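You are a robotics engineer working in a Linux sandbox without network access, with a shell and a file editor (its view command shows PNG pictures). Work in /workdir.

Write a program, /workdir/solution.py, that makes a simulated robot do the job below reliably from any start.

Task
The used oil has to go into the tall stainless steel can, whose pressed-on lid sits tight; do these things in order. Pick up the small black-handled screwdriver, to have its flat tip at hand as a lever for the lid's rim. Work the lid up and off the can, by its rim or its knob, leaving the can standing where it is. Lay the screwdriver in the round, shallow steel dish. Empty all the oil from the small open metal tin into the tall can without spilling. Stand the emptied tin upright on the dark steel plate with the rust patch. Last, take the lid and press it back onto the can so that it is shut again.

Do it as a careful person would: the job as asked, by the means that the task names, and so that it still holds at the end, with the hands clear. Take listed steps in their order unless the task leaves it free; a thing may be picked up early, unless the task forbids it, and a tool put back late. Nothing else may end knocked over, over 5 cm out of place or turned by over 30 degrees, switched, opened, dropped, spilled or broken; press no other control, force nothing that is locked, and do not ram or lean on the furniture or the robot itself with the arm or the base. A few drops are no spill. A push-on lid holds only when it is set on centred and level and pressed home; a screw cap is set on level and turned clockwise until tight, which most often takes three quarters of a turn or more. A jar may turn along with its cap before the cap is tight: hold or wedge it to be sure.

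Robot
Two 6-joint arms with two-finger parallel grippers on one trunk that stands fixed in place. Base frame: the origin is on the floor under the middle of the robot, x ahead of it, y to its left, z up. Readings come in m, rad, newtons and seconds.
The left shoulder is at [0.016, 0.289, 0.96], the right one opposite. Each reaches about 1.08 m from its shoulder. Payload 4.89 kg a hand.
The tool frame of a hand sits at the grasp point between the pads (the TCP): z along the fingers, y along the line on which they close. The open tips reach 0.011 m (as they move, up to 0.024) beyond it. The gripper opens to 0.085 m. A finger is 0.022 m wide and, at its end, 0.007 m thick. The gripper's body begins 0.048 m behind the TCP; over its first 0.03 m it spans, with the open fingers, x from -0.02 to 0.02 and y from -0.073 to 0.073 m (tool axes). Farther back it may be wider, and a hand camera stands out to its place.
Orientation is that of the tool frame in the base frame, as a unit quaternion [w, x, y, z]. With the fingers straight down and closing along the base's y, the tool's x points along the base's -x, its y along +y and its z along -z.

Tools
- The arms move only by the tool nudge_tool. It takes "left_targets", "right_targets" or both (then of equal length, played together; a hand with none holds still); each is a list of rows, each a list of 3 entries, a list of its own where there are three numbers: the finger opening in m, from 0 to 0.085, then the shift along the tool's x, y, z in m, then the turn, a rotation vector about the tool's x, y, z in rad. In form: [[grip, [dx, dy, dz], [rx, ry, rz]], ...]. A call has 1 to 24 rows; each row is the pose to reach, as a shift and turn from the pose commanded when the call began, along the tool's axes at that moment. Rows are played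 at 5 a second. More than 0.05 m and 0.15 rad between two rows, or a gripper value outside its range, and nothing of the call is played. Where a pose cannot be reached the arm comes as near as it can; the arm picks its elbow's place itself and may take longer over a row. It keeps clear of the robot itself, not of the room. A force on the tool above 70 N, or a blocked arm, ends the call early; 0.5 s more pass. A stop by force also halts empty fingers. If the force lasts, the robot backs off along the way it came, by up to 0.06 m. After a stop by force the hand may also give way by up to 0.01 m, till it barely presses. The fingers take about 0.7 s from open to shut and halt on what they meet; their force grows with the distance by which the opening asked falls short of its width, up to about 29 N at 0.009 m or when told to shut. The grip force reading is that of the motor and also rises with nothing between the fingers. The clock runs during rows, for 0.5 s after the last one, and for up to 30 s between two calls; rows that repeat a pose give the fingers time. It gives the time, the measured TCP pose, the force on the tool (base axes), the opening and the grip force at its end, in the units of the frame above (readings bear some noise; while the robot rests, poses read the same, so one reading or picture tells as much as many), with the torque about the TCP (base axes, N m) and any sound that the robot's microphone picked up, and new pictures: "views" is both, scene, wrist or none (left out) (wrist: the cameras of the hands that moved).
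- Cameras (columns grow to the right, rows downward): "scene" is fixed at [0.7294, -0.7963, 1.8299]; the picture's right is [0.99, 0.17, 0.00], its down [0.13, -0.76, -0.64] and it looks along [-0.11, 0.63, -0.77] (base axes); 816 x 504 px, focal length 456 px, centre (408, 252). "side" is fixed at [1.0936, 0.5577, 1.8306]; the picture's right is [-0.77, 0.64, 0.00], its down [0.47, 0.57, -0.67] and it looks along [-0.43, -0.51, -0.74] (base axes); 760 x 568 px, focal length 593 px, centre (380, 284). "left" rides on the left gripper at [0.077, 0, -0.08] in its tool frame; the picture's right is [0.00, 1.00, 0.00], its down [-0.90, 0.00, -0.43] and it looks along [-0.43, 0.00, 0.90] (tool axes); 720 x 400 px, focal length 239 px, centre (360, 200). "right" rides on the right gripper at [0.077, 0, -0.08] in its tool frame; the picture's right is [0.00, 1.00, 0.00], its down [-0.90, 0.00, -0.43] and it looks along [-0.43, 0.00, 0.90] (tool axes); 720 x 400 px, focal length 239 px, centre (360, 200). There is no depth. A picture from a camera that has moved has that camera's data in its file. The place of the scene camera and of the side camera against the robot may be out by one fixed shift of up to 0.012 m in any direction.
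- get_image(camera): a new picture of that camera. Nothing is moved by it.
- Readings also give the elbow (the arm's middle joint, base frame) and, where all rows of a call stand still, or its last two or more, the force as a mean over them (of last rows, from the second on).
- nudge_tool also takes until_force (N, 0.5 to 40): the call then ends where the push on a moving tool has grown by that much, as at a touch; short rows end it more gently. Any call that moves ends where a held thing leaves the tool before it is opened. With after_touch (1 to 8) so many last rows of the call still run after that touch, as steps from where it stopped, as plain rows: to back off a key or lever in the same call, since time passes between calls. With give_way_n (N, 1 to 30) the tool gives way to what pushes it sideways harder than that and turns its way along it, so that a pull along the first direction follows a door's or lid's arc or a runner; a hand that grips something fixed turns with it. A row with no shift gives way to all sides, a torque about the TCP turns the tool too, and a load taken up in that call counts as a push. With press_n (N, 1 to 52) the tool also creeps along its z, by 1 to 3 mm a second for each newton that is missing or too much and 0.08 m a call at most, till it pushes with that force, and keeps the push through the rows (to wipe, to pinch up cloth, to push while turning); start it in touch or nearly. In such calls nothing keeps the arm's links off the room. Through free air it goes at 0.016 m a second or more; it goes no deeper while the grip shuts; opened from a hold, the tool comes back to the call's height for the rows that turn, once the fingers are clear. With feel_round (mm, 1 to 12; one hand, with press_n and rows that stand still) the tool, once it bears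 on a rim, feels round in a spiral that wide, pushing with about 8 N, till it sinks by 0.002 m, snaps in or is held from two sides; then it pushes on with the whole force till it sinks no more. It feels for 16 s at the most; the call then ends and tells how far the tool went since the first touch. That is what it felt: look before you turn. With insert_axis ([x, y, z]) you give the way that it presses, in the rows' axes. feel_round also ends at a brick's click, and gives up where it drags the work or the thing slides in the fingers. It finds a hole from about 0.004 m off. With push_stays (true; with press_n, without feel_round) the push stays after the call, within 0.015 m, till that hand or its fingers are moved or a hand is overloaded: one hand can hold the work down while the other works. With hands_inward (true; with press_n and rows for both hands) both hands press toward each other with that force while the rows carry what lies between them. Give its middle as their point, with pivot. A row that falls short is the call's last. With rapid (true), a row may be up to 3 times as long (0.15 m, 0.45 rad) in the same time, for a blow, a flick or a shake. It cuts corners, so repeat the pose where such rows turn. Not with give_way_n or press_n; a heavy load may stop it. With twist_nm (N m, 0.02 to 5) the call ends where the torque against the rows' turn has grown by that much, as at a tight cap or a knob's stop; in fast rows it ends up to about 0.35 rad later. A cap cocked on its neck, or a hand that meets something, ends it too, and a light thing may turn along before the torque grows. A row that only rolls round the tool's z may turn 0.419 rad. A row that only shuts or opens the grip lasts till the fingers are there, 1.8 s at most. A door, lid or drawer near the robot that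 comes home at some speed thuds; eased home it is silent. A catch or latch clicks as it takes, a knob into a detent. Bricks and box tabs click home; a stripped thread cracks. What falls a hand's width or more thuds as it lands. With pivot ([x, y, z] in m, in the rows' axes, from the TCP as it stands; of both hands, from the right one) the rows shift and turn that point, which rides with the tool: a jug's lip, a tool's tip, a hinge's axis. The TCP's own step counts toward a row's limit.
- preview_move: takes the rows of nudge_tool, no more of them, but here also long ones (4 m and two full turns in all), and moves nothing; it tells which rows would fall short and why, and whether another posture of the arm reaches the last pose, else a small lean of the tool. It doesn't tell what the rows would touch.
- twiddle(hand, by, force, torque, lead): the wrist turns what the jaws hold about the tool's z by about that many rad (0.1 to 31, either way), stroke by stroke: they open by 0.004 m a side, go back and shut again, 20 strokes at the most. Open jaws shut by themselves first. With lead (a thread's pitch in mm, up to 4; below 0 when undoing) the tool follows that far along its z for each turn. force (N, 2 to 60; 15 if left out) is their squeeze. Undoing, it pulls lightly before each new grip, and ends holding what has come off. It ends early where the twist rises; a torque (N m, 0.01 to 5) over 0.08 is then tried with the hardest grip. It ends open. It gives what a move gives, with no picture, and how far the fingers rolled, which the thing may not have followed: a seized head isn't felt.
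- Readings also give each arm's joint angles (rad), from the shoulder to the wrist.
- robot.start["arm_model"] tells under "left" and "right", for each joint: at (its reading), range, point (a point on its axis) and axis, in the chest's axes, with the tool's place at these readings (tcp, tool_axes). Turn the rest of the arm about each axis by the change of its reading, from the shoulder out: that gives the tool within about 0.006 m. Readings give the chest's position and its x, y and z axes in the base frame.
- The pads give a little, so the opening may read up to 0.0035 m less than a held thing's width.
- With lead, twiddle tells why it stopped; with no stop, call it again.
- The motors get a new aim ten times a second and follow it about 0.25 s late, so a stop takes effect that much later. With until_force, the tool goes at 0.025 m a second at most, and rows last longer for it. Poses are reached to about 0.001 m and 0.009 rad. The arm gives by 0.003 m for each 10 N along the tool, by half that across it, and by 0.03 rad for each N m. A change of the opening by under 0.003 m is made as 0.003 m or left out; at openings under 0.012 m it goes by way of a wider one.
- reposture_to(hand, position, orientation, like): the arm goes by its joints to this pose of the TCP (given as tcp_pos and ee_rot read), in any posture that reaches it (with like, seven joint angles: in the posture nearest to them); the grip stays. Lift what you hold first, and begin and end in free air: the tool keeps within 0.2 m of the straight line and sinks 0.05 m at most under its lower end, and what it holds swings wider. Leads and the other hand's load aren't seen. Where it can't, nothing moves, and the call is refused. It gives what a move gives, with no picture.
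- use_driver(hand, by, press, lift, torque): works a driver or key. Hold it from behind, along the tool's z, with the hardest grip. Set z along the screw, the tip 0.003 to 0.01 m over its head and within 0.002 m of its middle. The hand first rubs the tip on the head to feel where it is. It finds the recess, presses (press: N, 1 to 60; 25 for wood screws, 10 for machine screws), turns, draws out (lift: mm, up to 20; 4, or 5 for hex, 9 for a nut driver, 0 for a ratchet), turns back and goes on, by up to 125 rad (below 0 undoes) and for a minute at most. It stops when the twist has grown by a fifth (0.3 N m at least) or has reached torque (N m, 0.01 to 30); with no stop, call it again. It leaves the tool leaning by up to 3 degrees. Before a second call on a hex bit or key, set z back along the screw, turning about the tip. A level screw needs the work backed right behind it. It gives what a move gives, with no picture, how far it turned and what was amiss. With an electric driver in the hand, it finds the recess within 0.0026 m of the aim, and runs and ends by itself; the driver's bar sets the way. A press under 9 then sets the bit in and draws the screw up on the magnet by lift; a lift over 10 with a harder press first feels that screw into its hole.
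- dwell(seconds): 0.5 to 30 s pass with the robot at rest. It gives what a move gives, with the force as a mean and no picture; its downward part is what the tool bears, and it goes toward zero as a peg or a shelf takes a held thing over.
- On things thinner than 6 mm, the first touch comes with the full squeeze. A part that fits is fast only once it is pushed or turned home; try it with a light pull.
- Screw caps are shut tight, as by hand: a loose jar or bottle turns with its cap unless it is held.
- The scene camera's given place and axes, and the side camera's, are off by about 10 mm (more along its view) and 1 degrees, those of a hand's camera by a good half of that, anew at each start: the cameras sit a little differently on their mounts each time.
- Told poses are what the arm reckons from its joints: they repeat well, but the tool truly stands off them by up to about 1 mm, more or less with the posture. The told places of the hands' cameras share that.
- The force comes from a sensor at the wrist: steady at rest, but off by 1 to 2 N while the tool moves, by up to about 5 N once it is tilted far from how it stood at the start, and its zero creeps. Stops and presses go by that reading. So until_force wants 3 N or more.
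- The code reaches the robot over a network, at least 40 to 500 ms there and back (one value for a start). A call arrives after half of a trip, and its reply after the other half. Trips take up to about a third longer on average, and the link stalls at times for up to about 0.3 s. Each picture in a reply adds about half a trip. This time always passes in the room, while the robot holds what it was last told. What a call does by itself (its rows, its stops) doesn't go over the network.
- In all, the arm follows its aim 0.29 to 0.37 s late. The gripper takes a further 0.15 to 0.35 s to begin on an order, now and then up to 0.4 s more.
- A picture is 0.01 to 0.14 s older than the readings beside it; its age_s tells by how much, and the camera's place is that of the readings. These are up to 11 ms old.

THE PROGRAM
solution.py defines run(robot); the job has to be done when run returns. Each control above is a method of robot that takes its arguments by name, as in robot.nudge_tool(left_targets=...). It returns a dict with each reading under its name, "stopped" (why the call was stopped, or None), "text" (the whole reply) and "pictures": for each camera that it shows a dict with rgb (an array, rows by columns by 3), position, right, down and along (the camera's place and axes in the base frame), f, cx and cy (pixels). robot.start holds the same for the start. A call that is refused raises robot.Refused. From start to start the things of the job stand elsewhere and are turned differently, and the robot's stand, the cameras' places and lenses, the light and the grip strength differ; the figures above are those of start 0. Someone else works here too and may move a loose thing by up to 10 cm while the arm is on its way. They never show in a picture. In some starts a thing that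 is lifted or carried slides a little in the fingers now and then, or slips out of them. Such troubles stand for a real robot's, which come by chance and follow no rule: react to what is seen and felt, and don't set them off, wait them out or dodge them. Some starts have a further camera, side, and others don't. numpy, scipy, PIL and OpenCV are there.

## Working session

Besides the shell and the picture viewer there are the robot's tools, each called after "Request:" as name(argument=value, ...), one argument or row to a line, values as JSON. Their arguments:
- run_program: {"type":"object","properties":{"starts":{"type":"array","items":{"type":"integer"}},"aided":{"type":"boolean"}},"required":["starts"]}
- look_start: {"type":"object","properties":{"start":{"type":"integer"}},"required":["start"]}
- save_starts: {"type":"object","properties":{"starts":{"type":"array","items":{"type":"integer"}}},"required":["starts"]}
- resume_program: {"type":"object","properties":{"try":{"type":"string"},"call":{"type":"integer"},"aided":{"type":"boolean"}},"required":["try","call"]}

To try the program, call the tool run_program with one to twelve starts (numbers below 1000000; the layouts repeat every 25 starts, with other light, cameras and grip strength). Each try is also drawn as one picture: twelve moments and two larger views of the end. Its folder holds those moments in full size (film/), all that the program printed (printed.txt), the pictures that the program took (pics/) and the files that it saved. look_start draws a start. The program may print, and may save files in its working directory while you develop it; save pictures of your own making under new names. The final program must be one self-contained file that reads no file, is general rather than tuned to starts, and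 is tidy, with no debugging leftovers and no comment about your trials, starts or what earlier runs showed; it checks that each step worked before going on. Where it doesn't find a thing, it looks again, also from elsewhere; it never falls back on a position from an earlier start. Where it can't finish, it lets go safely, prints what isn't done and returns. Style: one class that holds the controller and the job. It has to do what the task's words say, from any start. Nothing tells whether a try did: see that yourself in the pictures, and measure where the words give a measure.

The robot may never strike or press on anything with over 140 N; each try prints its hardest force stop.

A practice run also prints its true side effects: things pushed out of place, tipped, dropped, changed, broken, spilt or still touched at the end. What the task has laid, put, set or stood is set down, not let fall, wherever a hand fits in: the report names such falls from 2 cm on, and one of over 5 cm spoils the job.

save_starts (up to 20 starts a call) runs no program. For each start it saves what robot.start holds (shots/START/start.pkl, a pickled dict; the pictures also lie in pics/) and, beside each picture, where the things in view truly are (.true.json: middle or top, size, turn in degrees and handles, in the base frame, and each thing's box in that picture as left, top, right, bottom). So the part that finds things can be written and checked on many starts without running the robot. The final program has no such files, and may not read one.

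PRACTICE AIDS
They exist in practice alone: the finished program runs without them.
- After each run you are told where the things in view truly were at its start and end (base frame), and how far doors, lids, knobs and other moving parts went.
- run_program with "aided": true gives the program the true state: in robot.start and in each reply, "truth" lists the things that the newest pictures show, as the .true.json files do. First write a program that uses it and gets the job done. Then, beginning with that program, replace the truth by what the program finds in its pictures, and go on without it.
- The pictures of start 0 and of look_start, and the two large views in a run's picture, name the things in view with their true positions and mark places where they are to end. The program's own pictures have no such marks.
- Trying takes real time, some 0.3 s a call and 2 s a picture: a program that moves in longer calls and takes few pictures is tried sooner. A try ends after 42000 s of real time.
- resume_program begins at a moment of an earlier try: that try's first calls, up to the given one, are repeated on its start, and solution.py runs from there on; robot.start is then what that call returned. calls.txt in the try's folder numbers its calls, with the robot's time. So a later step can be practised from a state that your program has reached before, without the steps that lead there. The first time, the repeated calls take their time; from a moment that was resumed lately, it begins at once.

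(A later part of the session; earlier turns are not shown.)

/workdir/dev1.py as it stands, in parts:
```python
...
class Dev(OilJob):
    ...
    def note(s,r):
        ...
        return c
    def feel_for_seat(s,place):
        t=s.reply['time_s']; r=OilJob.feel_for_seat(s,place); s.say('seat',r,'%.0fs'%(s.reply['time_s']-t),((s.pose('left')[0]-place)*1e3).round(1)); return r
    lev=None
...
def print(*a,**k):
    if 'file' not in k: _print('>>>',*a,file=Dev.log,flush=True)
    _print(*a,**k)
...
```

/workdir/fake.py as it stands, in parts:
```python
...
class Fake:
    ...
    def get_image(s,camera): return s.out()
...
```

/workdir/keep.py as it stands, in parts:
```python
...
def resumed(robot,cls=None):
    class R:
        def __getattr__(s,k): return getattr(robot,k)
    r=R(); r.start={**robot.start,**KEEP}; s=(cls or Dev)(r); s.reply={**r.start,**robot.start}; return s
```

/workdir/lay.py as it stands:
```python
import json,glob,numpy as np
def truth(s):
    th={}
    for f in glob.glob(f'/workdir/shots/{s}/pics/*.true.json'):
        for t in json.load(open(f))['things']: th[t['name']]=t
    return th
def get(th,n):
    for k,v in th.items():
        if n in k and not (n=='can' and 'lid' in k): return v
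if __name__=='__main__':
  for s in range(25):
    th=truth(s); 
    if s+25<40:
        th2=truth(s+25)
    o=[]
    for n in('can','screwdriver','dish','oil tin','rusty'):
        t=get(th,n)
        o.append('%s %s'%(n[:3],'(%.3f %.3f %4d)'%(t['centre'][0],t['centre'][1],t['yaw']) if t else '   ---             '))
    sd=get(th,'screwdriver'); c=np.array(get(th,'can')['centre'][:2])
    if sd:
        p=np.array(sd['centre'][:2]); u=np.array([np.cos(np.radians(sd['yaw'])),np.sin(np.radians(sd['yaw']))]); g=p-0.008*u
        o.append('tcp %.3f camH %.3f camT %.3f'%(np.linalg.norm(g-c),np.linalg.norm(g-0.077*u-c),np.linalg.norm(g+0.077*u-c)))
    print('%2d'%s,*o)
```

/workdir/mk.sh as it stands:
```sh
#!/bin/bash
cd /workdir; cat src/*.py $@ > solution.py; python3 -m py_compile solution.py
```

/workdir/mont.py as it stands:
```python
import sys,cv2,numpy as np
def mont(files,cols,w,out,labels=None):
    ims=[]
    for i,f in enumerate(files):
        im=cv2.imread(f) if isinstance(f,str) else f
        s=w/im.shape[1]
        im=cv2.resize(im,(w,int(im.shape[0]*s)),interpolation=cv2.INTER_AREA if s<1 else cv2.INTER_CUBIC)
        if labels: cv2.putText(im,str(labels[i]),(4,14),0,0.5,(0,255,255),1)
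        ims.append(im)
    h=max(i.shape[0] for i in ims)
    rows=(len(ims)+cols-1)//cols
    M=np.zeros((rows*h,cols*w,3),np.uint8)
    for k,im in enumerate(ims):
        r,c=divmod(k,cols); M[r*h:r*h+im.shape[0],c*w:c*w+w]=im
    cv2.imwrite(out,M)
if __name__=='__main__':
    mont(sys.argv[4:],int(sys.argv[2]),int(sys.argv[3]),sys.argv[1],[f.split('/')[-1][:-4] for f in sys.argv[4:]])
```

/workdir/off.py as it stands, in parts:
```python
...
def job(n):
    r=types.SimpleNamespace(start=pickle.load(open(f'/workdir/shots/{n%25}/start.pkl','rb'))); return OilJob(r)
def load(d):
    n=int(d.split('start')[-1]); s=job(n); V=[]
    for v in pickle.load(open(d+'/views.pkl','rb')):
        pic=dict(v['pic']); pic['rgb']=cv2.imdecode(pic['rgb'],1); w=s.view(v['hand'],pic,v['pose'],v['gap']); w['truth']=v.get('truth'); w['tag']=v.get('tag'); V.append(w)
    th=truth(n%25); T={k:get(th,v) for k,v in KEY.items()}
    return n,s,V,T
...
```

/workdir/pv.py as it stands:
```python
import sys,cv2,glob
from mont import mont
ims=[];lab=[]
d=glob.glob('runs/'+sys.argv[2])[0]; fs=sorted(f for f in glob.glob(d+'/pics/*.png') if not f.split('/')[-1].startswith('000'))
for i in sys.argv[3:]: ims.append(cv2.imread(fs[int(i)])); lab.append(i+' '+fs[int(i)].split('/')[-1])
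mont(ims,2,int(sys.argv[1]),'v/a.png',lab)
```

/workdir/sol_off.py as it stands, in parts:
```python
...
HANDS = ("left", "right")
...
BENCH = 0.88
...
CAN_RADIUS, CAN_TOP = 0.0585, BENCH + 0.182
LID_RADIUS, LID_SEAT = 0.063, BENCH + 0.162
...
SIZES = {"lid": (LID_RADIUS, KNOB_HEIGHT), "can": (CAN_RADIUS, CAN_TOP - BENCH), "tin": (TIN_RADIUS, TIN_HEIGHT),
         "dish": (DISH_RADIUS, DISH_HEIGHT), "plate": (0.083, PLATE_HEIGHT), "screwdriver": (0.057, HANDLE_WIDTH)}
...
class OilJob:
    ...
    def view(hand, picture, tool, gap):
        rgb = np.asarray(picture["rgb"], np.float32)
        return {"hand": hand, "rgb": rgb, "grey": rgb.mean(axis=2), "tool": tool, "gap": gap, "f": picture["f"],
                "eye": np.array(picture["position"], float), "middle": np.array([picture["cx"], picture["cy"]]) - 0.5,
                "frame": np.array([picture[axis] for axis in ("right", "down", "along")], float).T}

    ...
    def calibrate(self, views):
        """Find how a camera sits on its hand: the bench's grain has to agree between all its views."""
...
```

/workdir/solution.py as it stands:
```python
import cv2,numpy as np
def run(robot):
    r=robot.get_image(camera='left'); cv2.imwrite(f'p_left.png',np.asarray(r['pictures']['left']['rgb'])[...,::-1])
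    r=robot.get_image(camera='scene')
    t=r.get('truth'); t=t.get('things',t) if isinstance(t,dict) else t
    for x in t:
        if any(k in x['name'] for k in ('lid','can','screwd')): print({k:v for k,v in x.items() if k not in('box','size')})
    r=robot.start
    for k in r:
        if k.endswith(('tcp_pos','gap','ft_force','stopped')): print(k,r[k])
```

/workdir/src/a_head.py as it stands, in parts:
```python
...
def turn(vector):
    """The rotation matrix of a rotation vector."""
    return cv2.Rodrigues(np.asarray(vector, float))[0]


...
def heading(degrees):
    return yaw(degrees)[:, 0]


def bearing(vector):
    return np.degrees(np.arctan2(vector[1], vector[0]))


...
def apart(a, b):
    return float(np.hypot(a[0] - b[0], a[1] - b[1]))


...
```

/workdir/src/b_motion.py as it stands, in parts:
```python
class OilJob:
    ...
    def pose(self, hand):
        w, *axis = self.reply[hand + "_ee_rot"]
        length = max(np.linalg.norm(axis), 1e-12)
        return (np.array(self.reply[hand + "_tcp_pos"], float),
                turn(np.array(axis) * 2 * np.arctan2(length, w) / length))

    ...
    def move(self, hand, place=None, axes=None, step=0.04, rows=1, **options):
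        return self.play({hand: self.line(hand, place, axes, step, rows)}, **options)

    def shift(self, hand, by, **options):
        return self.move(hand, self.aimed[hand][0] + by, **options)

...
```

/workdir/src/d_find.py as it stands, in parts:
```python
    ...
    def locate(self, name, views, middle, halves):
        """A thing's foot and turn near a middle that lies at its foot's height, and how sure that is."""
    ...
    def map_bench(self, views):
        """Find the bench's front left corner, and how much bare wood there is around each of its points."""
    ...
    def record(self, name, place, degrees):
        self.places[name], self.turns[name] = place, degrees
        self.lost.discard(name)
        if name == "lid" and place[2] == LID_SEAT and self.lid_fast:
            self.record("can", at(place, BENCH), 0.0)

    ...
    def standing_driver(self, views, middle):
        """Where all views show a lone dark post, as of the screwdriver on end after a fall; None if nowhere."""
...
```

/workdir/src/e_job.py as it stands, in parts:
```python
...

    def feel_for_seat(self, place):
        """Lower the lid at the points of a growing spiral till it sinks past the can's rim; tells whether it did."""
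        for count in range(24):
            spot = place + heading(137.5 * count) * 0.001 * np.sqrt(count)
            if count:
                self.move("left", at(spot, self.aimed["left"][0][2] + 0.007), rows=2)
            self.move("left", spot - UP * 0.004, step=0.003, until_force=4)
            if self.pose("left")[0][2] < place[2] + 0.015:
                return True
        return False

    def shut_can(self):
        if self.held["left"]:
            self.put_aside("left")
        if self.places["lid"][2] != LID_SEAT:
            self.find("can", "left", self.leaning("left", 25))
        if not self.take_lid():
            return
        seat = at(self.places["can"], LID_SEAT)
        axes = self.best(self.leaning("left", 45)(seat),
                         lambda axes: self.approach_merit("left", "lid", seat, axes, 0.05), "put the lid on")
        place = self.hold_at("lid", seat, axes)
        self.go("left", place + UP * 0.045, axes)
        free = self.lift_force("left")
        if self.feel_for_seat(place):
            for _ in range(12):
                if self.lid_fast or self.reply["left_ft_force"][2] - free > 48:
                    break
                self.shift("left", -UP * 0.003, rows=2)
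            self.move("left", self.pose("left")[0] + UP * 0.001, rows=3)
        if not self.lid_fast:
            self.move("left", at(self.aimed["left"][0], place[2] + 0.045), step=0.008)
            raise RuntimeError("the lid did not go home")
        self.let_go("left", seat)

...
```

View /workdir/v/a.png

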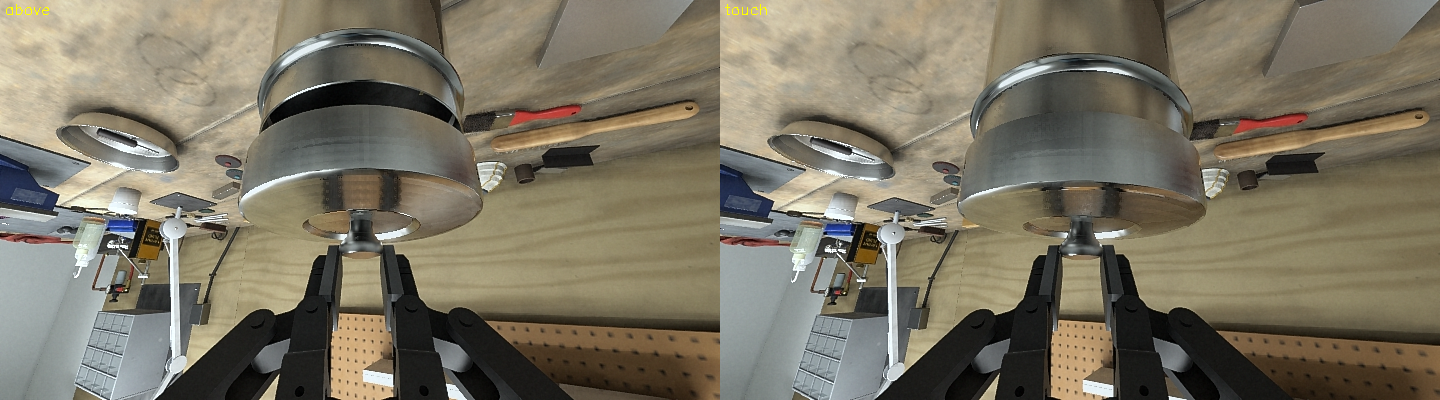

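```bash
cd /workdir; cat > dev5.py <<'E'
import random
class P(Dev):
    def feel(s, place, a, b, force, lift):
        ahead=bearing(s.aimed['left'][1][:,2]); hs=[]
        for count in range(48):
            spot = place + yaw(ahead) @ (heading(137.5 * count) * (a, b, 0)) * np.sqrt(count)
            if count:
                s.move("left", at(spot, s.aimed["left"][0][2] + lift), rows=2)
            s.move("left", spot - UP * 0.004, step=0.003, until_force=force)
            hs.append(round((s.pose("left")[0][2]-place[2])*1e3))
            if s.pose("left")[0][2] < place[2] + 0.015:
                return count+1,hs
        return None,hs
def run(robot):
    s=resumed(robot,P); s.held['left']='lid'; s.opening['left']=0.0; s.lid_fast=False; s.places['can']=np.array([.72,.07,.88])
    rng=random.Random(1); ahead=bearing(s.aimed['left'][1][:,2])
    base=s.pose('left')[0]-UP*0.045
    for i in range(10):
        s.note(s.robot.get_image(camera='left')); l=s.tr['lid']; c=s.tr['can']
        true=at(s.pose('left')[0]+np.array(c['centre'])-l['centre'],base[2])
        off=np.array([(-3,3,-2,2,-4)[i%5]*1e-3,rng.uniform(-.5,.5)*1e-3,0])
        place=true+yaw(ahead)@off
        s.move('left',place+UP*0.045)
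        print((off*1e3).round(1),'tilt',l['tilt'],'gap',s.gap('left'),s.feel(place,0.001,0.0004,3,0.007))
        s.move('left',at(s.aimed['left'][0],base[2]+0.045),step=0.008)
E
./mk.sh dev1.py keep.py dev5.py
```

```text
(no output)
```

Request:
resume_program(
  try="052_start116",
  call=146,
  aided=true,
)

```text
start 116: the program ran to its end; ended at 413 s after 86 calls; force stops 0; side effects: none; picture: runs/057_start116/film.png
truly, at the start (base frame, m): small screwdriver middle [0.684, -0.093, 0.886], turned 40.0 degrees; stainless rag can middle [0.72, 0.07, 0.971], turned 97.0 degrees; steel parts dish middle [0.728, -0.388, 0.901], turned -32.0 degrees; open oil tin middle [0.587, 0.318, 0.901], turned 152.0 degrees; rusty steel plate middle [0.609, 0.523, 0.885], turned 51.0 degrees; rag can lid middle [0.72, 0.07, 1.064], turned 97.0 degrees
truly, at the end (base frame, m): small screwdriver middle [0.73, -0.388, 0.9], turned 3.0 degrees; stainless rag can middle [0.722, 0.068, 0.971], turned 100.0 degrees; steel parts dish middle [0.728, -0.388, 0.901], turned -32.0 degrees; open oil tin middle [0.601, 0.524, 0.911], turned 170.0 degrees; rusty steel plate middle [0.609, 0.523, 0.885], turned 51.0 degrees; rag can lid middle [0.72, 0.068, 1.1], turned 107.0 degrees; rough steel block middle [0.88, -0.06, 0.895], turned -90.0 degrees; bright steel plate middle [0.875, 0.275, 0.886], turned -101.0 degrees; aluminium workpiece middle [0.53, -0.765, 1.023], turned -90.0 degrees; oil brush middle [1.005, 0.2, 0.886], turned -107.0 degrees; plastic rinsing cup middle [1.055, 0.02, 0.918], turned -90.0 degrees; coarse buffing disc middle [0.895, -0.225, 0.885], turned -90.0 degrees; vice jaw middle [0.518, -0.763, 0.955], slid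 to -0.0004 (shut -0.036, open 0.07)
truly, parts that move: vice jaw slides from -36 (shut) to 70 (open) mm: -0.4 at the start, -0.4 to -0.4 on the way, -0.4 at the end
[-3.  -0.4  0. ] tilt 2 gap 0.0221 (2, [27, 14])
[3.  0.3 0. ] tilt 6 gap 0.0221 (3, [27, 27, 10])
[-2.   0.3  0. ] tilt 1 gap 0.0221 (3, [27, 27, 11])
[ 2.  -0.2  0. ] tilt 0 gap 0.0221 (3, [27, 27, 11])
[-4. -0.  0.] tilt 3 gap 0.0221 (4, [27, 27, 27, 10])
[-3.  -0.1  0. ] tilt 1 gap 0.0221 (4, [27, 26, 26, 10])
[3.  0.2 0. ] tilt 0 gap 0.0221 (5, [27, 26, 25, 25, 9])
[-2.   0.3  0. ] tilt 0 gap 0.0221 (2, [27, 10])
[ 2.  -0.4  0. ] tilt 2 gap 0.0221 (1, [9])
[-4.  -0.5  0. ] tilt 0 gap 0.0221 (6, [27, 29, 29, 29, 30, 12])
```

```bash
cd /workdir; python3 - <<'E'
s=open('dev5.py').read()
s=s.replace("for i in range(10):","for i in range(16):").replace("(-3,3,-2,2,-4)[i%5]*1e-3,rng.uniform(-.5,.5)*1e-3","(-3,3,-1,1)[i%4]*1e-3,(1.5,-1.5)[i//4%2]*1e-3").replace("s.feel(place,0.001,0.0004,3,0.007)","s.feel(place,0.001,0.0005,3,0.007) if i<8 else s.feel(place,0.001,0.001,4,0.007)")
open('dev5.py','w').write(s)
E
./mk.sh dev1.py keep.py dev5.py
```

```text
(no output)
```

Request:
resume_program(
  try="052_start116",
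  call=146,
  aided=true,
)

```text
start 116: the program crashed; ended at 642 s after 257 calls; force stops 0; side effects: none; picture: runs/058_start116/film.png
truly, at the start (base frame, m): small screwdriver middle [0.684, -0.093, 0.886], turned 40.0 degrees; stainless rag can middle [0.72, 0.07, 0.971], turned 97.0 degrees; steel parts dish middle [0.728, -0.388, 0.901], turned -32.0 degrees; open oil tin middle [0.587, 0.318, 0.901], turned 152.0 degrees; rusty steel plate middle [0.609, 0.523, 0.885], turned 51.0 degrees; rag can lid middle [0.72, 0.07, 1.064], turned 97.0 degrees
truly, at the end (base frame, m): small screwdriver middle [0.73, -0.388, 0.9], turned 3.0 degrees; stainless rag can middle [0.722, 0.068, 0.971], turned 105.0 degrees; steel parts dish middle [0.728, -0.388, 0.901], turned -32.0 degrees; open oil tin middle [0.601, 0.524, 0.911], turned 170.0 degrees; rusty steel plate middle [0.609, 0.523, 0.885], turned 51.0 degrees; rag can lid middle [0.722, 0.068, 1.065], turned 104.0 degrees; rough steel block middle [0.88, -0.06, 0.895], turned -90.0 degrees; bright steel plate middle [0.875, 0.275, 0.886], turned -101.0 degrees; oil brush middle [1.005, 0.2, 0.886], turned -107.0 degrees; plastic rinsing cup middle [1.055, 0.02, 0.918], turned -90.0 degrees; aluminium workpiece middle [0.53, -0.765, 1.023], turned -90.0 degrees; coarse buffing disc middle [0.895, -0.225, 0.885], turned -90.0 degrees; vice jaw middle [0.518, -0.763, 0.955], slid to -0.0004 (shut -0.036, open 0.07)
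truly, parts that move: vice jaw slides from -36 (shut) to 70 (open) mm: -0.4 at the start, -0.4 to -0.4 on the way, -0.4 at the end
[-3.   1.5  0. ] tilt 2 gap 0.0221 (None, [28, 28, 27, 27, 27, 27, 27, 27, 27, 28, 27, 27, 27, 27, 27, 28, 27, 27, 27, 28, 27, 27, 27, 27, 28, 27, 27, 27, 27, 27, 27, 27, 27, 27, 27, 27, 26, 27, 27, 26, 27, 27, 27, 27, 27, 27, 27, 27])
[3.  1.5 0. ] tilt 0 gap 0.0221 (5, [26, 27, 26, 26, 8])
[-1.   1.5  0. ] tilt 1 gap 0.0221 (11, [26, 26, 25, 26, 27, 26, 26, 27, 26, 26, 8])
[1.  1.5 0. ] tilt 0 gap 0.0221 (8, [26, 26, 27, 26, 26, 27, 26, 7])
[-3.  -1.5  0. ] tilt 0 gap 0.0221 (4, [26, 26, 26, 7])
[ 3.  -1.5  0. ] tilt 0 gap 0.0221 (2, [25, 13])
[-1.  -1.5  0. ] tilt 0 gap 0.0221 (7, [31, 31, 31, 30, 30, 31, 13])
[ 1.  -1.5  0. ] tilt 1 gap 0.0221 (2, [30, 13])
[-3.   1.5  0. ] tilt 1 gap 0.0221 (9, [31, 30, 18, 18, 21, 16, 18, 16, 15])
[3.  1.5 0. ] tilt 0 gap 0.0221 (5, [32, 31, 31, 31, 14])
[-1.   1.5  0. ] tilt 1 gap 0.0221 (3, [30, 30, 14])
[1.  1.5 0. ] tilt 2 gap 0.0223 (1, [14])
[-3.  -1.5  0. ] tilt 2 gap 0.0223 (6, [32, 31, 31, 31, 29, 13])
[ 3.  -1.5  0. ] tilt 1 gap 0.0221 (2, [29, 14])
Traceback (most recent call last):
  File "solution.py", line 1242, in run
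    print((off*1e3).round(1),'tilt',l['tilt'],'gap',s.gap('left'),s.feel(place,0.001,0.0005,3,0.007) if i<8 else s.feel(place,0.001,0.001,4,0.007))
                                                                                                                 ~~~~~~^^^^^^^^^^^^^^^^^^^^^^^^^^^
  File "solution.py", line 1227, in feel
    s.move("left", spot - UP * 0.004, step=0.003, until_force=force)
    ~~~~~~^^^^^^^^^^^^^^^^^^^^^^^^^^^^^^^^^^^^^^^^^^^^^^^^^^^^^^^^^^
  File "solution.py", line 380, in move
    return self.play({hand: self.line(hand, place, axes, step, rows)}, **options)
           ~~~~~~~~~^^^^^^^^^^^^^^^^^^^^^^^^^^^^^^^^^^^^^^^^^^^^^^^^^^^^^^^^^^^^^
  File "solution.py", line 1195, in play
    try: st=OilJob.play(s,paths,**k)
            ~~~~~~~~~~~^^^^^^^^^^^^^
  File "solution.py", line 365, in play
    self.note(self.robot.nudge_tool(**targets, **options))
    ~~~~~~~~~^^^^^^^^^^^^^^^^^^^^^^^^^^^^^^^^^^^^^^^^^^^^^
  File "solution.py", line 1157, in note
    OilJob.note(s,r)
    ~~~~~~~~~~~^^^^^
  File "solution.py", line 196, in note
    raise RuntimeError(f"the {name} slipped out of the {hand} hand")
RuntimeError: the lid slipped out of the left hand
```

```bash
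cd /workdir; cat > dev5.py <<'E'
import random
class P(Dev):
    def hook(s, place, axes):
        ahead=heading(bearing(axes[:,2])); hs=[]
        for count in range(4):
            s.move("left", at(s.aimed["left"][0], place[2] - 0.004), step=0.003, until_force=3)
            hs.append(round((s.pose("left")[0][2]-place[2])*1e3))
            if hs[-1] < 15 or hs[-1] < max(hs)-10 or count==3: return count,hs
            touch = at(place, s.pose("left")[0][2])
            edge = at(s.places["can"], CAN_TOP) - ahead * CAN_RADIUS
            dip = turn(np.cross(ahead, UP) * np.radians(9))
            def pose(forward, depth): return edge + ahead * forward - UP * depth + dip @ (touch - edge), dip @ axes
            s.move("left", touch + UP*0.008, rows=2)
            s.move("left", *pose(-0.008, -0.005), rows=3)
            t=s.move("left", *pose(-0.008, 0.007), step=0.003, until_force=3); hs.append(('d',t,round((s.pose('left')[0]-pose(0,0)[0])[2]*1e3,1))) if 0 else None
            a=round((s.pose('left')[0]-pose(0,0)[0])[2]*1e3,1)
            t2=s.shift("left", ahead*0.013+UP*0.001*t, step=0.003, until_force=3)
            b=round((s.pose('left')[0]-pose(0,0)[0])@ahead*1e3,1)
            s.note(s.robot.get_image(camera='left')); l=s.tr['lid']; c=s.tr['can']
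            print('     dip',t,a,'push',t2,b,s.reply['left_ft_force'],'lid tilt',l['tilt'],l['foot_top_z'],'can',c['centre'],c['tilt'])
            s.move("left", s.aimed["left"][0] + (touch-edge) - dip @ (touch-edge), axes, rows=4, until_force=3)
def run(robot):
    s=resumed(robot,P); s.held['left']='lid'; s.opening['left']=0.0; s.lid_fast=False; s.places['can']=np.array([.72,.07,.88])
    rng=random.Random(1); ahead=bearing(s.aimed['left'][1][:,2]); axes=s.aimed['left'][1]
    base=s.pose('left')[0]-UP*0.045
    for i in range(10):
        s.note(s.robot.get_image(camera='left')); l=s.tr['lid']; c=s.tr['can']
        true=at(s.pose('left')[0]+np.array(c['centre'])-l['centre'],base[2])
        off=np.array([(-3,3,-1,1,-4)[i%5]*1e-3,(2,-2)[i%2]*1e-3,0])
        place=true+yaw(ahead)@off; s.places['can']=at(place+axes[:,2]*0.012,BENCH)
        s.move('left',place+UP*0.045,axes)
        print((off*1e3).round(1),'tilt',l['tilt'],'gap',s.gap('left'),c['centre']); print('   ->',s.hook(place,axes))
        s.move('left',at(s.aimed['left'][0],base[2]+0.045),step=0.008)
E
./mk.sh dev1.py keep.py dev5.py
```

```text
(no output)
```

Request:
resume_program(
  try="052_start116",
  call=146,
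  aided=true,
)

```text
start 116: the program ran to its end; ended at 447 s after 124 calls; force stops 0; side effects: none; picture: runs/059_start116/film.png
truly, at the start (base frame, m): small screwdriver middle [0.684, -0.093, 0.886], turned 40.0 degrees; stainless rag can middle [0.72, 0.07, 0.971], turned 97.0 degrees; steel parts dish middle [0.728, -0.388, 0.901], turned -32.0 degrees; open oil tin middle [0.587, 0.318, 0.901], turned 152.0 degrees; rusty steel plate middle [0.609, 0.523, 0.885], turned 51.0 degrees; rag can lid middle [0.72, 0.07, 1.064], turned 97.0 degrees
truly, at the end (base frame, m): small screwdriver middle [0.73, -0.388, 0.9], turned 3.0 degrees; stainless rag can middle [0.747, 0.052, 0.971], turned 107.0 degrees; steel parts dish middle [0.728, -0.388, 0.901], turned -32.0 degrees; open oil tin middle [0.601, 0.524, 0.911], turned 170.0 degrees; rusty steel plate middle [0.609, 0.523, 0.885], turned 51.0 degrees; rag can lid middle [0.748, 0.05, 1.097], turned 107.0 degrees; rough steel block middle [0.88, -0.06, 0.895], turned -90.0 degrees; bright steel plate middle [0.875, 0.275, 0.886], turned -101.0 degrees; plastic rinsing cup middle [1.055, 0.02, 0.918], turned -90.0 degrees; oil brush middle [1.005, 0.2, 0.886], turned -107.0 degrees; aluminium workpiece middle [0.53, -0.765, 1.023], turned -90.0 degrees; coarse buffing disc middle [0.895, -0.225, 0.885], turned -90.0 degrees; vice jaw middle [0.518, -0.763, 0.955], slid to -0.0004 (shut -0.036, open 0.07)
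truly, parts that move: vice jaw slides from -36 (shut) to 70 (open) mm: -0.4 at the start, -0.4 to -0.4 on the way, -0.4 at the end; vice handle turns from 0 (shut) to 360 (open) degrees: -39.4 at the start, -39.4 to -39.4 on the way, -39.4 at the end
[-3.  2.  0.] tilt 2 gap 0.0221 [0.723, 0.067, 0.971]
     dip False -6.6 push False 4.4 [-1.7, 2.6, -2.1] lid tilt 9 [1.051, 1.122] can [0.724, 0.066, 0.971] 0
     dip False -6.3 push False 3.9 [-1.3, 3.0, -2.5] lid tilt 11 [1.044, 1.12] can [0.725, 0.066, 0.971] 0
   -> (2, [29, 24, 10])
[ 3. -2.  0.] tilt 1 gap 0.0221 [0.725, 0.067, 0.971]
     dip False -6.7 push False 4.5 [-1.3, 3.9, -1.9] lid tilt 6 [1.056, 1.117] can [0.727, 0.066, 0.972] 1
   -> (1, [28, 13])
[-1.  2.  0.] tilt 6 gap 0.0221 [0.728, 0.065, 0.971]
     dip False -7.0 push False 4.5 [-1.8, 2.1, -2.2] lid tilt 8 [1.051, 1.119] can [0.731, 0.064, 0.971] 0
   -> (1, [27, 9])
[ 1. -2.  0.] tilt 1 gap 0.0221 [0.732, 0.064, 0.971]
     dip False -6.8 push False 5.0 [-0.9, 3.6, -2.8] lid tilt 7 [1.054, 1.118] can [0.734, 0.063, 0.971] 0
   -> (1, [27, 12])
[-4.  2.  0.] tilt 5 gap 0.0221 [0.734, 0.062, 0.971]
     dip False -5.7 push False 4.3 [-1.5, 3.0, -2.1] lid tilt 9 [1.05, 1.121] can [0.735, 0.062, 0.971] 0
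   -> (1, [32, 15])
[-3. -2.  0.] tilt 1 gap 0.0221 [0.735, 0.062, 0.971]
     dip False -6.3 push False 5.6 [-0.9, 4.5, -2.5] lid tilt 8 [1.051, 1.12] can [0.737, 0.06, 0.971] 0
   -> (1, [33, 14])
[3. 2. 0.] tilt 0 gap 0.0221 [0.736, 0.06, 0.971]
     dip False -7.1 push False 4.7 [-1.5, 3.0, -2.4] lid tilt 7 [1.053, 1.119] can [0.74, 0.059, 0.972] 1
   -> (1, [33, 16])
[-1. -2.  0.] tilt 4 gap 0.0221 [0.741, 0.059, 0.971]
     dip True -1.5 push False 4.7 [-1.5, 3.5, -2.7] lid tilt 6 [1.044, 1.106] can [0.742, 0.056, 0.973] 2
     dip True -0.3 push False 6.3 [-1.8, 3.9, -2.6] lid tilt 9 [1.04, 1.11] can [0.746, 0.054, 0.971] 0
   -> (2, [15, 15, 14])
[1. 2. 0.] tilt 0 gap 0.0221 [0.746, 0.054, 0.971]
     dip False -6.1 push False 4.1 [-1.8, 2.7, -2.0] lid tilt 6 [1.053, 1.116] can [0.748, 0.054, 0.972] 1
   -> (1, [32, 18])
[-4. -2.  0.] tilt 5 gap 0.0221 [0.747, 0.054, 0.971]
     dip False -6.6 push False 4.8 [-0.5, 4.4, -2.1] lid tilt 9 [1.051, 1.121] can [0.748, 0.053, 0.971] 0
   -> (1, [33, 14])
```

```bash
cd /workdir; python3 - <<'E'
p='src/e_job.py'; s=open(p).read()
old=s[s.index('    def feel_for_seat(self'):s.index('    def shut_can(self')]
new='''    def hook_rim(self, resting, axes, push):
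        """Centre a lid that rests on the can's rim: dip its near side, slide that against the wall and level it."""
        ahead = heading(bearing(axes[:, 2]))
        arm = resting - at(self.places["can"] - ahead * CAN_RADIUS, CAN_TOP)
        dip = turn(np.cross(ahead, UP) * np.radians(9))
        self.move("left", resting + UP * 0.008, rows=2)
        self.move("left", resting + dip @ arm - arm - ahead * 0.008 + UP * 0.005, dip @ axes, rows=3)
        touched = self.shift("left", -UP * 0.012, step=0.003, until_force=4)
        self.shift("left", ahead * (0.008 + push) + UP * 0.001 * touched, step=0.003, until_force=4)
        self.shift("left", arm - dip @ arm, axes=axes, rows=4, until_force=4)

    def feel_for_seat(self, place, axes):
        """Lower the lid, which may hang low in the fingers, till it sinks past the can's rim; tells whether it did."""
        highest = 0.0
        for push in (0.0, 0.005, 0.007, 0.009):
            if push:
                self.hook_rim(place + UP * highest, axes, push)
            self.move("left", at(self.aimed["left"][0], place[2] - 0.004), axes, step=0.003, until_force=4)
            height = self.pose("left")[0][2] - place[2]
            highest = max(highest, height)
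            if height < max(0.017, highest - 0.01):
                return True
        return False

'''
s=s.replace(old,new).replace("if self.feel_for_seat(place):","if self.feel_for_seat(place, axes):"); open(p,'w').write(s)
s=open('dev1.py').read().replace("def feel_for_seat(s,place):","def feel_for_seat(s,place,axes):").replace("OilJob.feel_for_seat(s,place)","OilJob.feel_for_seat(s,place,axes)"); open('dev1.py','w').write(s)
E
awk 'NR>1{d=$2-p} {p=$2} NR>=26{printf "%s:%.1f%s ", $1,d,($4=="nudge_tool"?"":substr($4,1,1))}' runs/052_start120/calls.txt; python3 pv.py 720 052_start120 10 11 12 13 14 15 18 19
```

```text
26:20.3 27:3.0 28:1.1d 29:0.1g 30:3.2 31:2.8 32:1.0d 33:1.8 34:1.6 35:4.7 36:4.2 37:3.8 38:1.1d 39:0.1g 40:6.5 41:1.1d 42:0.1g 43:4.3 44:1.0d 45:0.1g 46:5.8 47:2.8 48:1.0d 49:1.8 50:1.4 51:1.0 52:1.3 53:3.8 54:4.2 55:1.1d 56:0.1g 57:4.3 58:1.1d 59:0.1g 60:5.5 61:1.1d 62:0.1g 63:5.3 64:1.0d 65:0.1g 66:2.6 67:3.6 68:4.2 69:1.1d 70:0.1g 71:5.3 72:1.0d 73:0.1g 74:7.4 75:2.7 76:1.1d 77:2.0 78:0.9 79:1.4 80:5.7 81:1.9 82:4.2 83:1.1d 84:0.1g 85:5.2 86:1.1d 87:0.1g 88:4.1 89:1.1d 90:0.1g 91:5.5 92:1.1d 93:0.1g 94:2.6 95:3.6 96:0.9 97:1.0 
```

View /workdir/v/a.png

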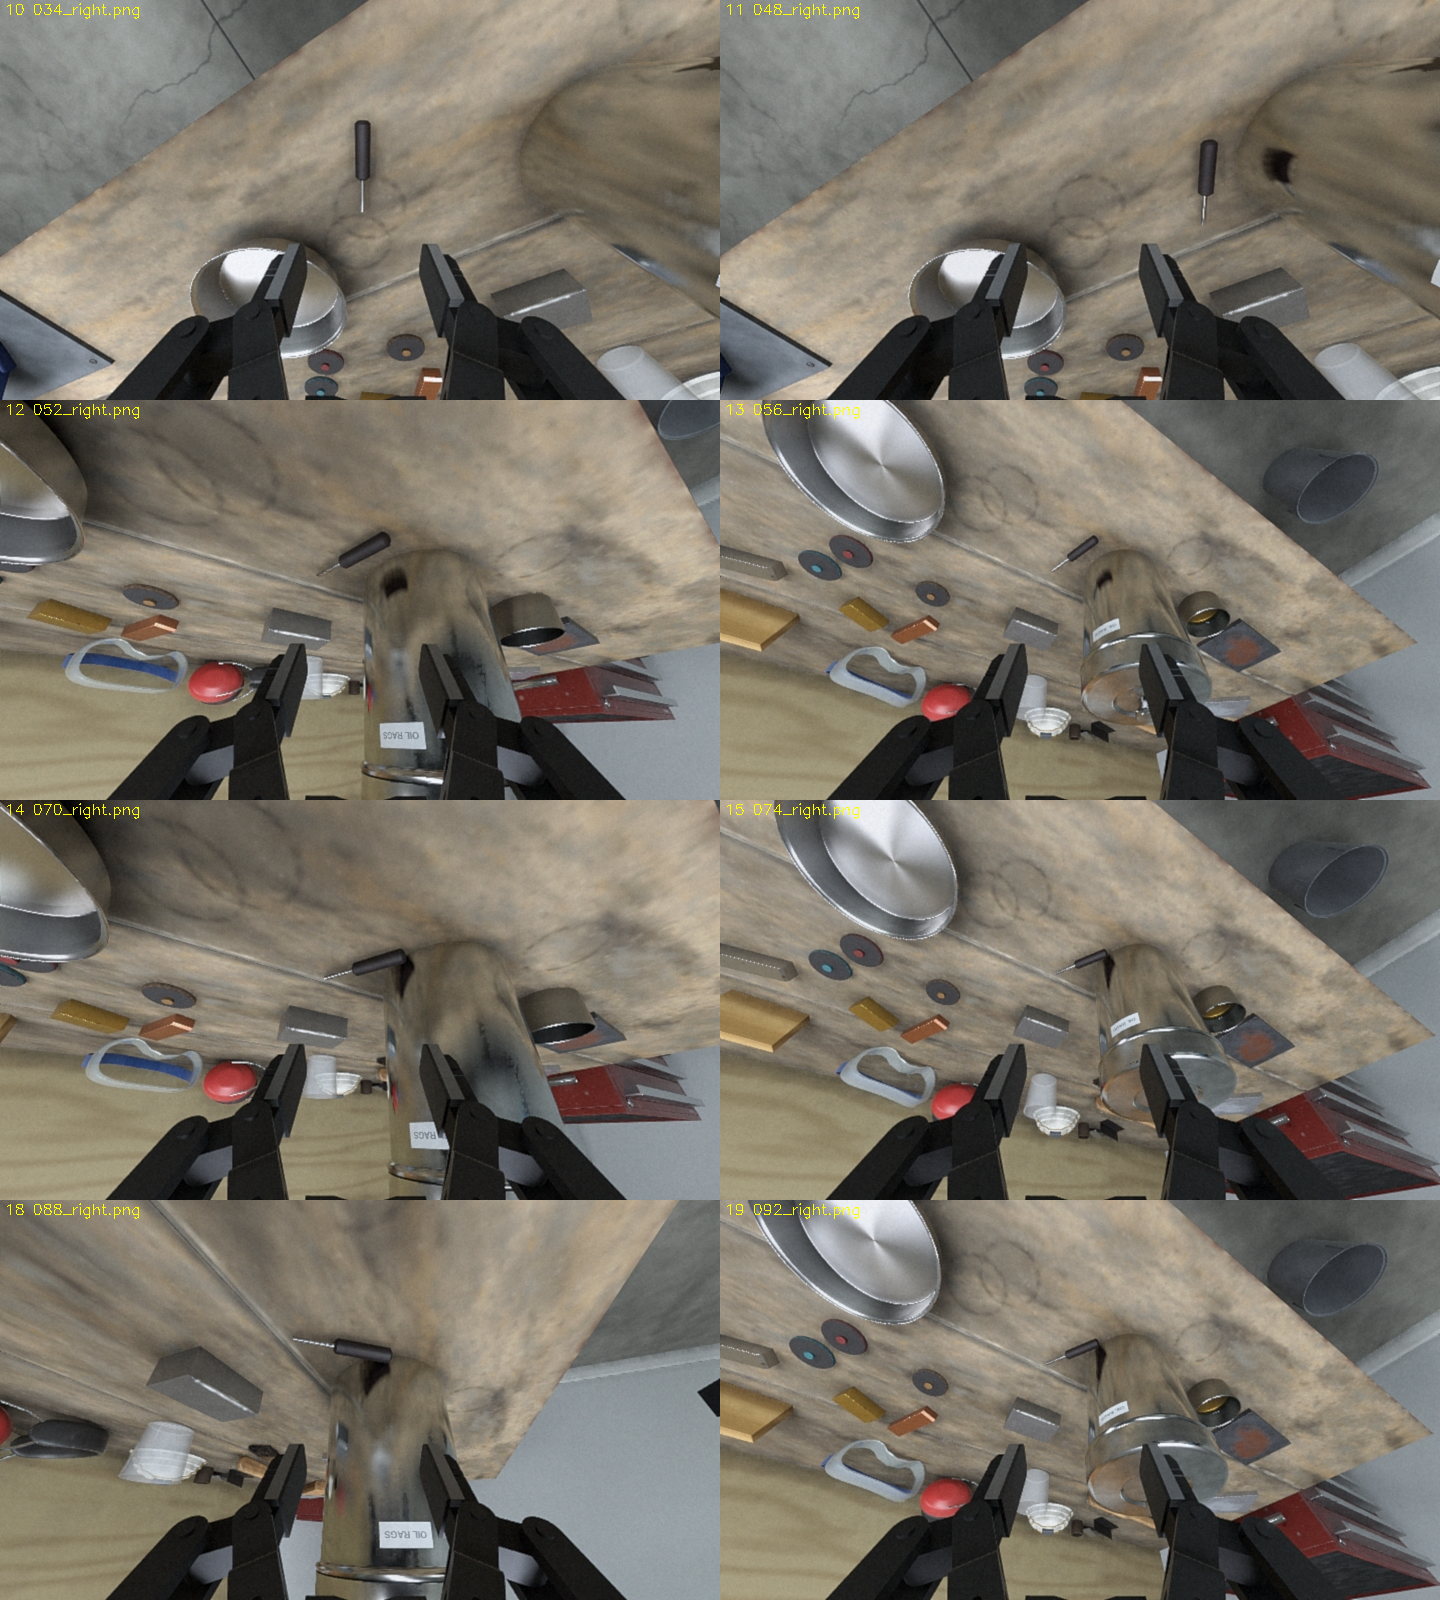

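```bash
cd /workdir; cat runs/052_start120/pics/052_right.json | head -c 700; echo; cat >> off.py <<'E'
import json
def recon(d):
    n=int(d.split('start')[-1]); s=job(n); V=[]
    C=np.array([[0,1,0],[-0.9,0,-0.43],[-0.43,0,0.9]]).T
    s0=s.robot.start; p0=s0['pictures']['left']; P,A=s.pose('left')
    C=A.T@np.array([p0[k] for k in('right','down','along')],float).T; E=A.T@(np.array(p0['position'])-P)
    for f in sorted(glob.glob(d+'/pics/*.png')):
        b=f.split('/')[-1]
        if b.startswith('000'): continue
        h=b[4:-4]; pic=json.load(open(f[:-3]+'json')); pic['rgb']=cv2.imread(f)[...,::-1]
        A=np.array([pic[k] for k in('right','down','along')],float).T@C.T
        V.append(s.view(h,pic,(np.array(pic['position'])-A@E,A),0.085 if h=='left' or len(V)<10 else 0.06))
    try: s.mount,s.wood=pickle.load(open(d+'/mount.pkl','rb'))
    except FileNotFoundError:
        for h in HANDS: s.calibrate([v for v in V[:10] if v['hand']==h])
        pickle.dump((s.mount,s.wood),open(d+'/mount.pkl','wb'))
    s.map_bench(V[:10])
    for name in SIZES:
        if name in s.lost: s.record(name,*s.locate(name,V[:10],np.array([0.74,0,LID_SEAT if name=='lid' else BENCH]),(0.24,0.68))[:2])
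    return s,V
E
cat > t.py <<'E'
from off import *
s,V=recon('runs/052_start120'); print(s.places)
for i in range(10,len(V)):
    p,a,sc=s.locate('screwdriver',[V[i]],np.array([.76,-.02,BENCH]),0.13); print(i,p.round(4),a,round(sc,2),'gap to can',round(apart(p,s.places['can'])-CAN_RADIUS,3))
print(s.standing_driver(V[11:14],np.array([.76,-.02,BENCH])),s.standing_driver(V[14:18],np.array([.76,-.02,BENCH])),s.standing_driver(V[20:24],np.array([.76,-.02,BENCH])))
E
python3 t.py
```

```text
{"position": [0.6254, -0.0875, 1.0212], "right": [-0.51, 0.8601, 0.0038], "down": [0.4257, 0.2486, 0.87], "along": [0.7475, 0.4454, -0.493], "f": 239.1, "cx": 360.0, "cy": 200.0, "age_s": 0.027}
{'lid': array([0.7753, 0.072 , 1.042 ]), 'can': array([0.7753, 0.072 , 0.88  ]), 'tin': array([0.7481, 0.2122, 0.88  ]), 'dish': array([ 0.7746, -0.2473,  0.88  ]), 'plate': array([0.7806, 0.3626, 0.88  ]), 'screwdriver': array([ 0.6868, -0.0973,  0.88  ])}
10 [ 0.6862 -0.0989  0.88  ] 331.0 0.61 gap to can 0.134
11 [ 0.7541 -0.0113  0.88  ] 341.0 0.55 gap to can 0.027
12 [ 0.7562 -0.0094  0.88  ] 337.0 0.03 gap to can 0.025
13 [ 0.7525 -0.011   0.88  ] 339.0 0.58 gap to can 0.028
14 [ 0.773  -0.0043  0.88  ] 328.0 0.12 gap to can 0.018
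15 [ 0.7756 -0.0039  0.88  ] 325.0 0.3 gap to can 0.017
16 [ 0.7739 -0.0041  0.88  ] 328.0 0.12 gap to can 0.018
17 [ 0.7754 -0.0037  0.88  ] 325.0 0.34 gap to can 0.017
18 [ 0.7737 -0.0041  0.88  ] 328.0 0.12 gap to can 0.018
19 [ 0.7755 -0.0033  0.88  ] 325.0 0.3 gap to can 0.017
20 [ 0.7774 -0.0002  0.88  ] 155.0 0.03 gap to can 0.014
21 [0.7798 0.0013 0.88  ] 331.0 0.17 gap to can 0.012
22 [ 0.8319 -0.116   0.88  ] 267.0 0.02 gap to can 0.138
23 [0.779  0.0023 0.88  ] 332.0 0.08 gap to can 0.011
None [0.778 0.022 0.88 ] [0.779 0.022 0.88 ]
```

```bash
cd /workdir; cat > probe.py <<'E'
import cv2,numpy as np
def run(robot):
    r=robot.get_image(camera='right'); cv2.imwrite(f'p_right.png',np.asarray(r['pictures']['right']['rgb'])[...,::-1])
    t=r.get('truth'); t=t.get('things',t) if isinstance(t,dict) else t
    for x in t:
        if any(k in x['name'] for k in ('rag can','screwd')): print({k:v for k,v in x.items() if k not in('box','size')})
    r=robot.start
    for k in r:
        if k.startswith('right') and k.endswith(('tcp_pos','gap','force','rot')) or k=='stopped': print(k,r[k])
E
cp probe.py solution.py
```

```text
(no output)
```

Request:
resume_program(
  try="052_start120",
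  call=49,
  aided=true,
)

```text
start 120: the program ran to its end; ended at 100 s after 1 calls; force stops 0; side effects: small driver is still touched; small driver was dragged, not carried; picture: runs/060_start120/film.png
truly, at the start (base frame, m): small screwdriver middle [0.701, -0.106, 0.886], turned -29.0 degrees; stainless rag can middle [0.775, 0.071, 0.971], turned 65.0 degrees; steel parts dish middle [0.773, -0.248, 0.901], turned -26.0 degrees; open oil tin middle [0.748, 0.211, 0.901], turned 70.0 degrees; rusty steel plate middle [0.783, 0.361, 0.885], turned 84.0 degrees; rag can lid middle [0.775, 0.071, 1.064], turned 65.0 degrees
truly, at the end (base frame, m): small screwdriver middle [0.769, -0.012, 0.887], turned -18.0 degrees; stainless rag can middle [0.775, 0.071, 0.971], turned 65.0 degrees; steel parts dish middle [0.773, -0.248, 0.901], turned -26.0 degrees; open oil tin middle [0.748, 0.211, 0.901], turned 70.0 degrees; rusty steel plate middle [0.783, 0.361, 0.885], turned 84.0 degrees; rag can lid middle [0.775, 0.071, 1.064], turned 65.0 degrees; rough steel block middle [0.93, -0.01, 0.895], turned -90.0 degrees; coarse buffing disc middle [0.945, -0.175, 0.885], turned -90.0 degrees; medium buffing disc middle [0.922, -0.285, 0.885], turned -90.0 degrees; tarnished copper bar middle [1.045, -0.188, 0.888], turned -33.0 degrees; plastic rinsing cup middle [1.105, 0.07, 0.918], turned -90.0 degrees; fine buffing disc middle [0.972, -0.325, 0.885], turned -90.0 degrees; tarnished brass block middle [1.045, -0.265, 0.89], turned -128.0 degrees; bright steel plate middle [0.925, 0.325, 0.886], turned -101.0 degrees; oil brush middle [1.055, 0.25, 0.886], turned -107.0 degrees
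truly, parts that move: vice jaw slides from -36 (shut) to 70 (open) mm: -0.4 at the start, -0.4 to -0.4 on the way, -0.4 at the end; vice handle turns from 0 (shut) to 360 (open) degrees: -39.4 at the start, -39.4 to -39.4 on the way, -39.4 at the end; vice tommy bar slides from 0 (shut) to 132 (open) mm: -0 at the start, -0 to -0 on the way, -0 at the end
{'name': 'small screwdriver', 'centre': [0.769, -0.012, 0.887], 'yaw': -18.0, 'tilt': 34, 'foot_top_z': [0.878, 0.895]}
{'name': 'stainless rag can', 'centre': [0.775, 0.071, 0.971], 'yaw': 65.0, 'tilt': 0, 'foot_top_z': [0.88, 1.062]}
{'name': 'rag can lid', 'centre': [0.775, 0.071, 1.064], 'yaw': 65.0, 'tilt': 0, 'foot_top_z': [1.042, 1.086], 'handles': [[0.775, 0.071, 1.08]]}
stopped None
right_tcp_pos [0.7687, -0.0235, 0.91]
right_ee_rot [-0.249, 0.105, 0.928, 0.257]
right_ft_force [1.6, 2.6, -1.6]
right_mean force [2.12, 2.93, -0.9]
right_finger_gap 0.0124
right_grip_force 26.8
```

Request:
resume_program(
  try="052_start120",
  call=77,
  aided=true,
)

```text
start 120: the program ran to its end; ended at 163 s after 1 calls; force stops 0; side effects: small driver on the floor; picture: runs/061_start120/film.png
truly, at the start (base frame, m): small screwdriver middle [0.701, -0.106, 0.886], turned -29.0 degrees; stainless rag can middle [0.775, 0.071, 0.971], turned 65.0 degrees; steel parts dish middle [0.773, -0.248, 0.901], turned -26.0 degrees; open oil tin middle [0.748, 0.211, 0.901], turned 70.0 degrees; rusty steel plate middle [0.783, 0.361, 0.885], turned 84.0 degrees; rag can lid middle [0.775, 0.071, 1.064], turned 65.0 degrees
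truly, at the end (base frame, m): small screwdriver middle [0.453, -0.304, 0.007], turned -6.0 degrees; stainless rag can middle [0.775, 0.073, 0.971], turned 65.0 degrees; steel parts dish middle [0.773, -0.248, 0.901], turned -26.0 degrees; open oil tin middle [0.748, 0.211, 0.901], turned 70.0 degrees; rusty steel plate middle [0.783, 0.361, 0.885], turned 84.0 degrees; rag can lid middle [0.775, 0.073, 1.064], turned 65.0 degrees; rough steel block middle [0.93, -0.01, 0.895], turned -90.0 degrees; coarse buffing disc middle [0.945, -0.175, 0.885], turned -90.0 degrees; medium buffing disc middle [0.922, -0.285, 0.885], turned -90.0 degrees; tarnished copper bar middle [1.045, -0.188, 0.888], turned -33.0 degrees; plastic rinsing cup middle [1.105, 0.07, 0.918], turned -90.0 degrees; tarnished brass block middle [1.045, -0.265, 0.89], turned -128.0 degrees; fine buffing disc middle [0.972, -0.325, 0.885], turned -90.0 degrees; bright steel plate middle [0.925, 0.325, 0.886], turned -101.0 degrees; oil brush middle [1.055, 0.25, 0.886], turned -107.0 degrees
truly, parts that move: vice jaw slides from -36 (shut) to 70 (open) mm: -0.4 at the start, -0.4 to -0.4 on the way, -0.4 at the end; vice tommy bar slides from 0 (shut) to 132 (open) mm: -0 at the start, -0 to -0 on the way, -0 at the end
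{'name': 'small screwdriver', 'centre': [0.453, -0.304, 0.007], 'yaw': -6.0, 'tilt': 5, 'foot_top_z': [0.0, 0.013]}
{'name': 'stainless rag can', 'centre': [0.775, 0.073, 0.971], 'yaw': 65.0, 'tilt': 0, 'foot_top_z': [0.88, 1.062]}
{'name': 'rag can lid', 'centre': [0.775, 0.073, 1.064], 'yaw': 65.0, 'tilt': 0, 'foot_top_z': [1.042, 1.086], 'handles': [[0.775, 0.073, 1.08]]}
stopped None
right_tcp_pos [0.7871, -0.0196, 0.9093]
right_ee_rot [-0.285, 0.907, -0.218, -0.222]
right_ft_force [2.5, 2.9, -2.0]
right_mean force [2.14, 2.62, -1.28]
right_finger_gap 0.0
right_grip_force 20.1
```

```bash
cd /workdir; python3 -c "
import cv2
from mont import mont
mont([cv2.imread(f) for f in ('runs/060_start120/p_right.png','runs/061_start120/p_right.png')],2,720,'v/a.png',['49','77'])"
```

```text
(no output)
```

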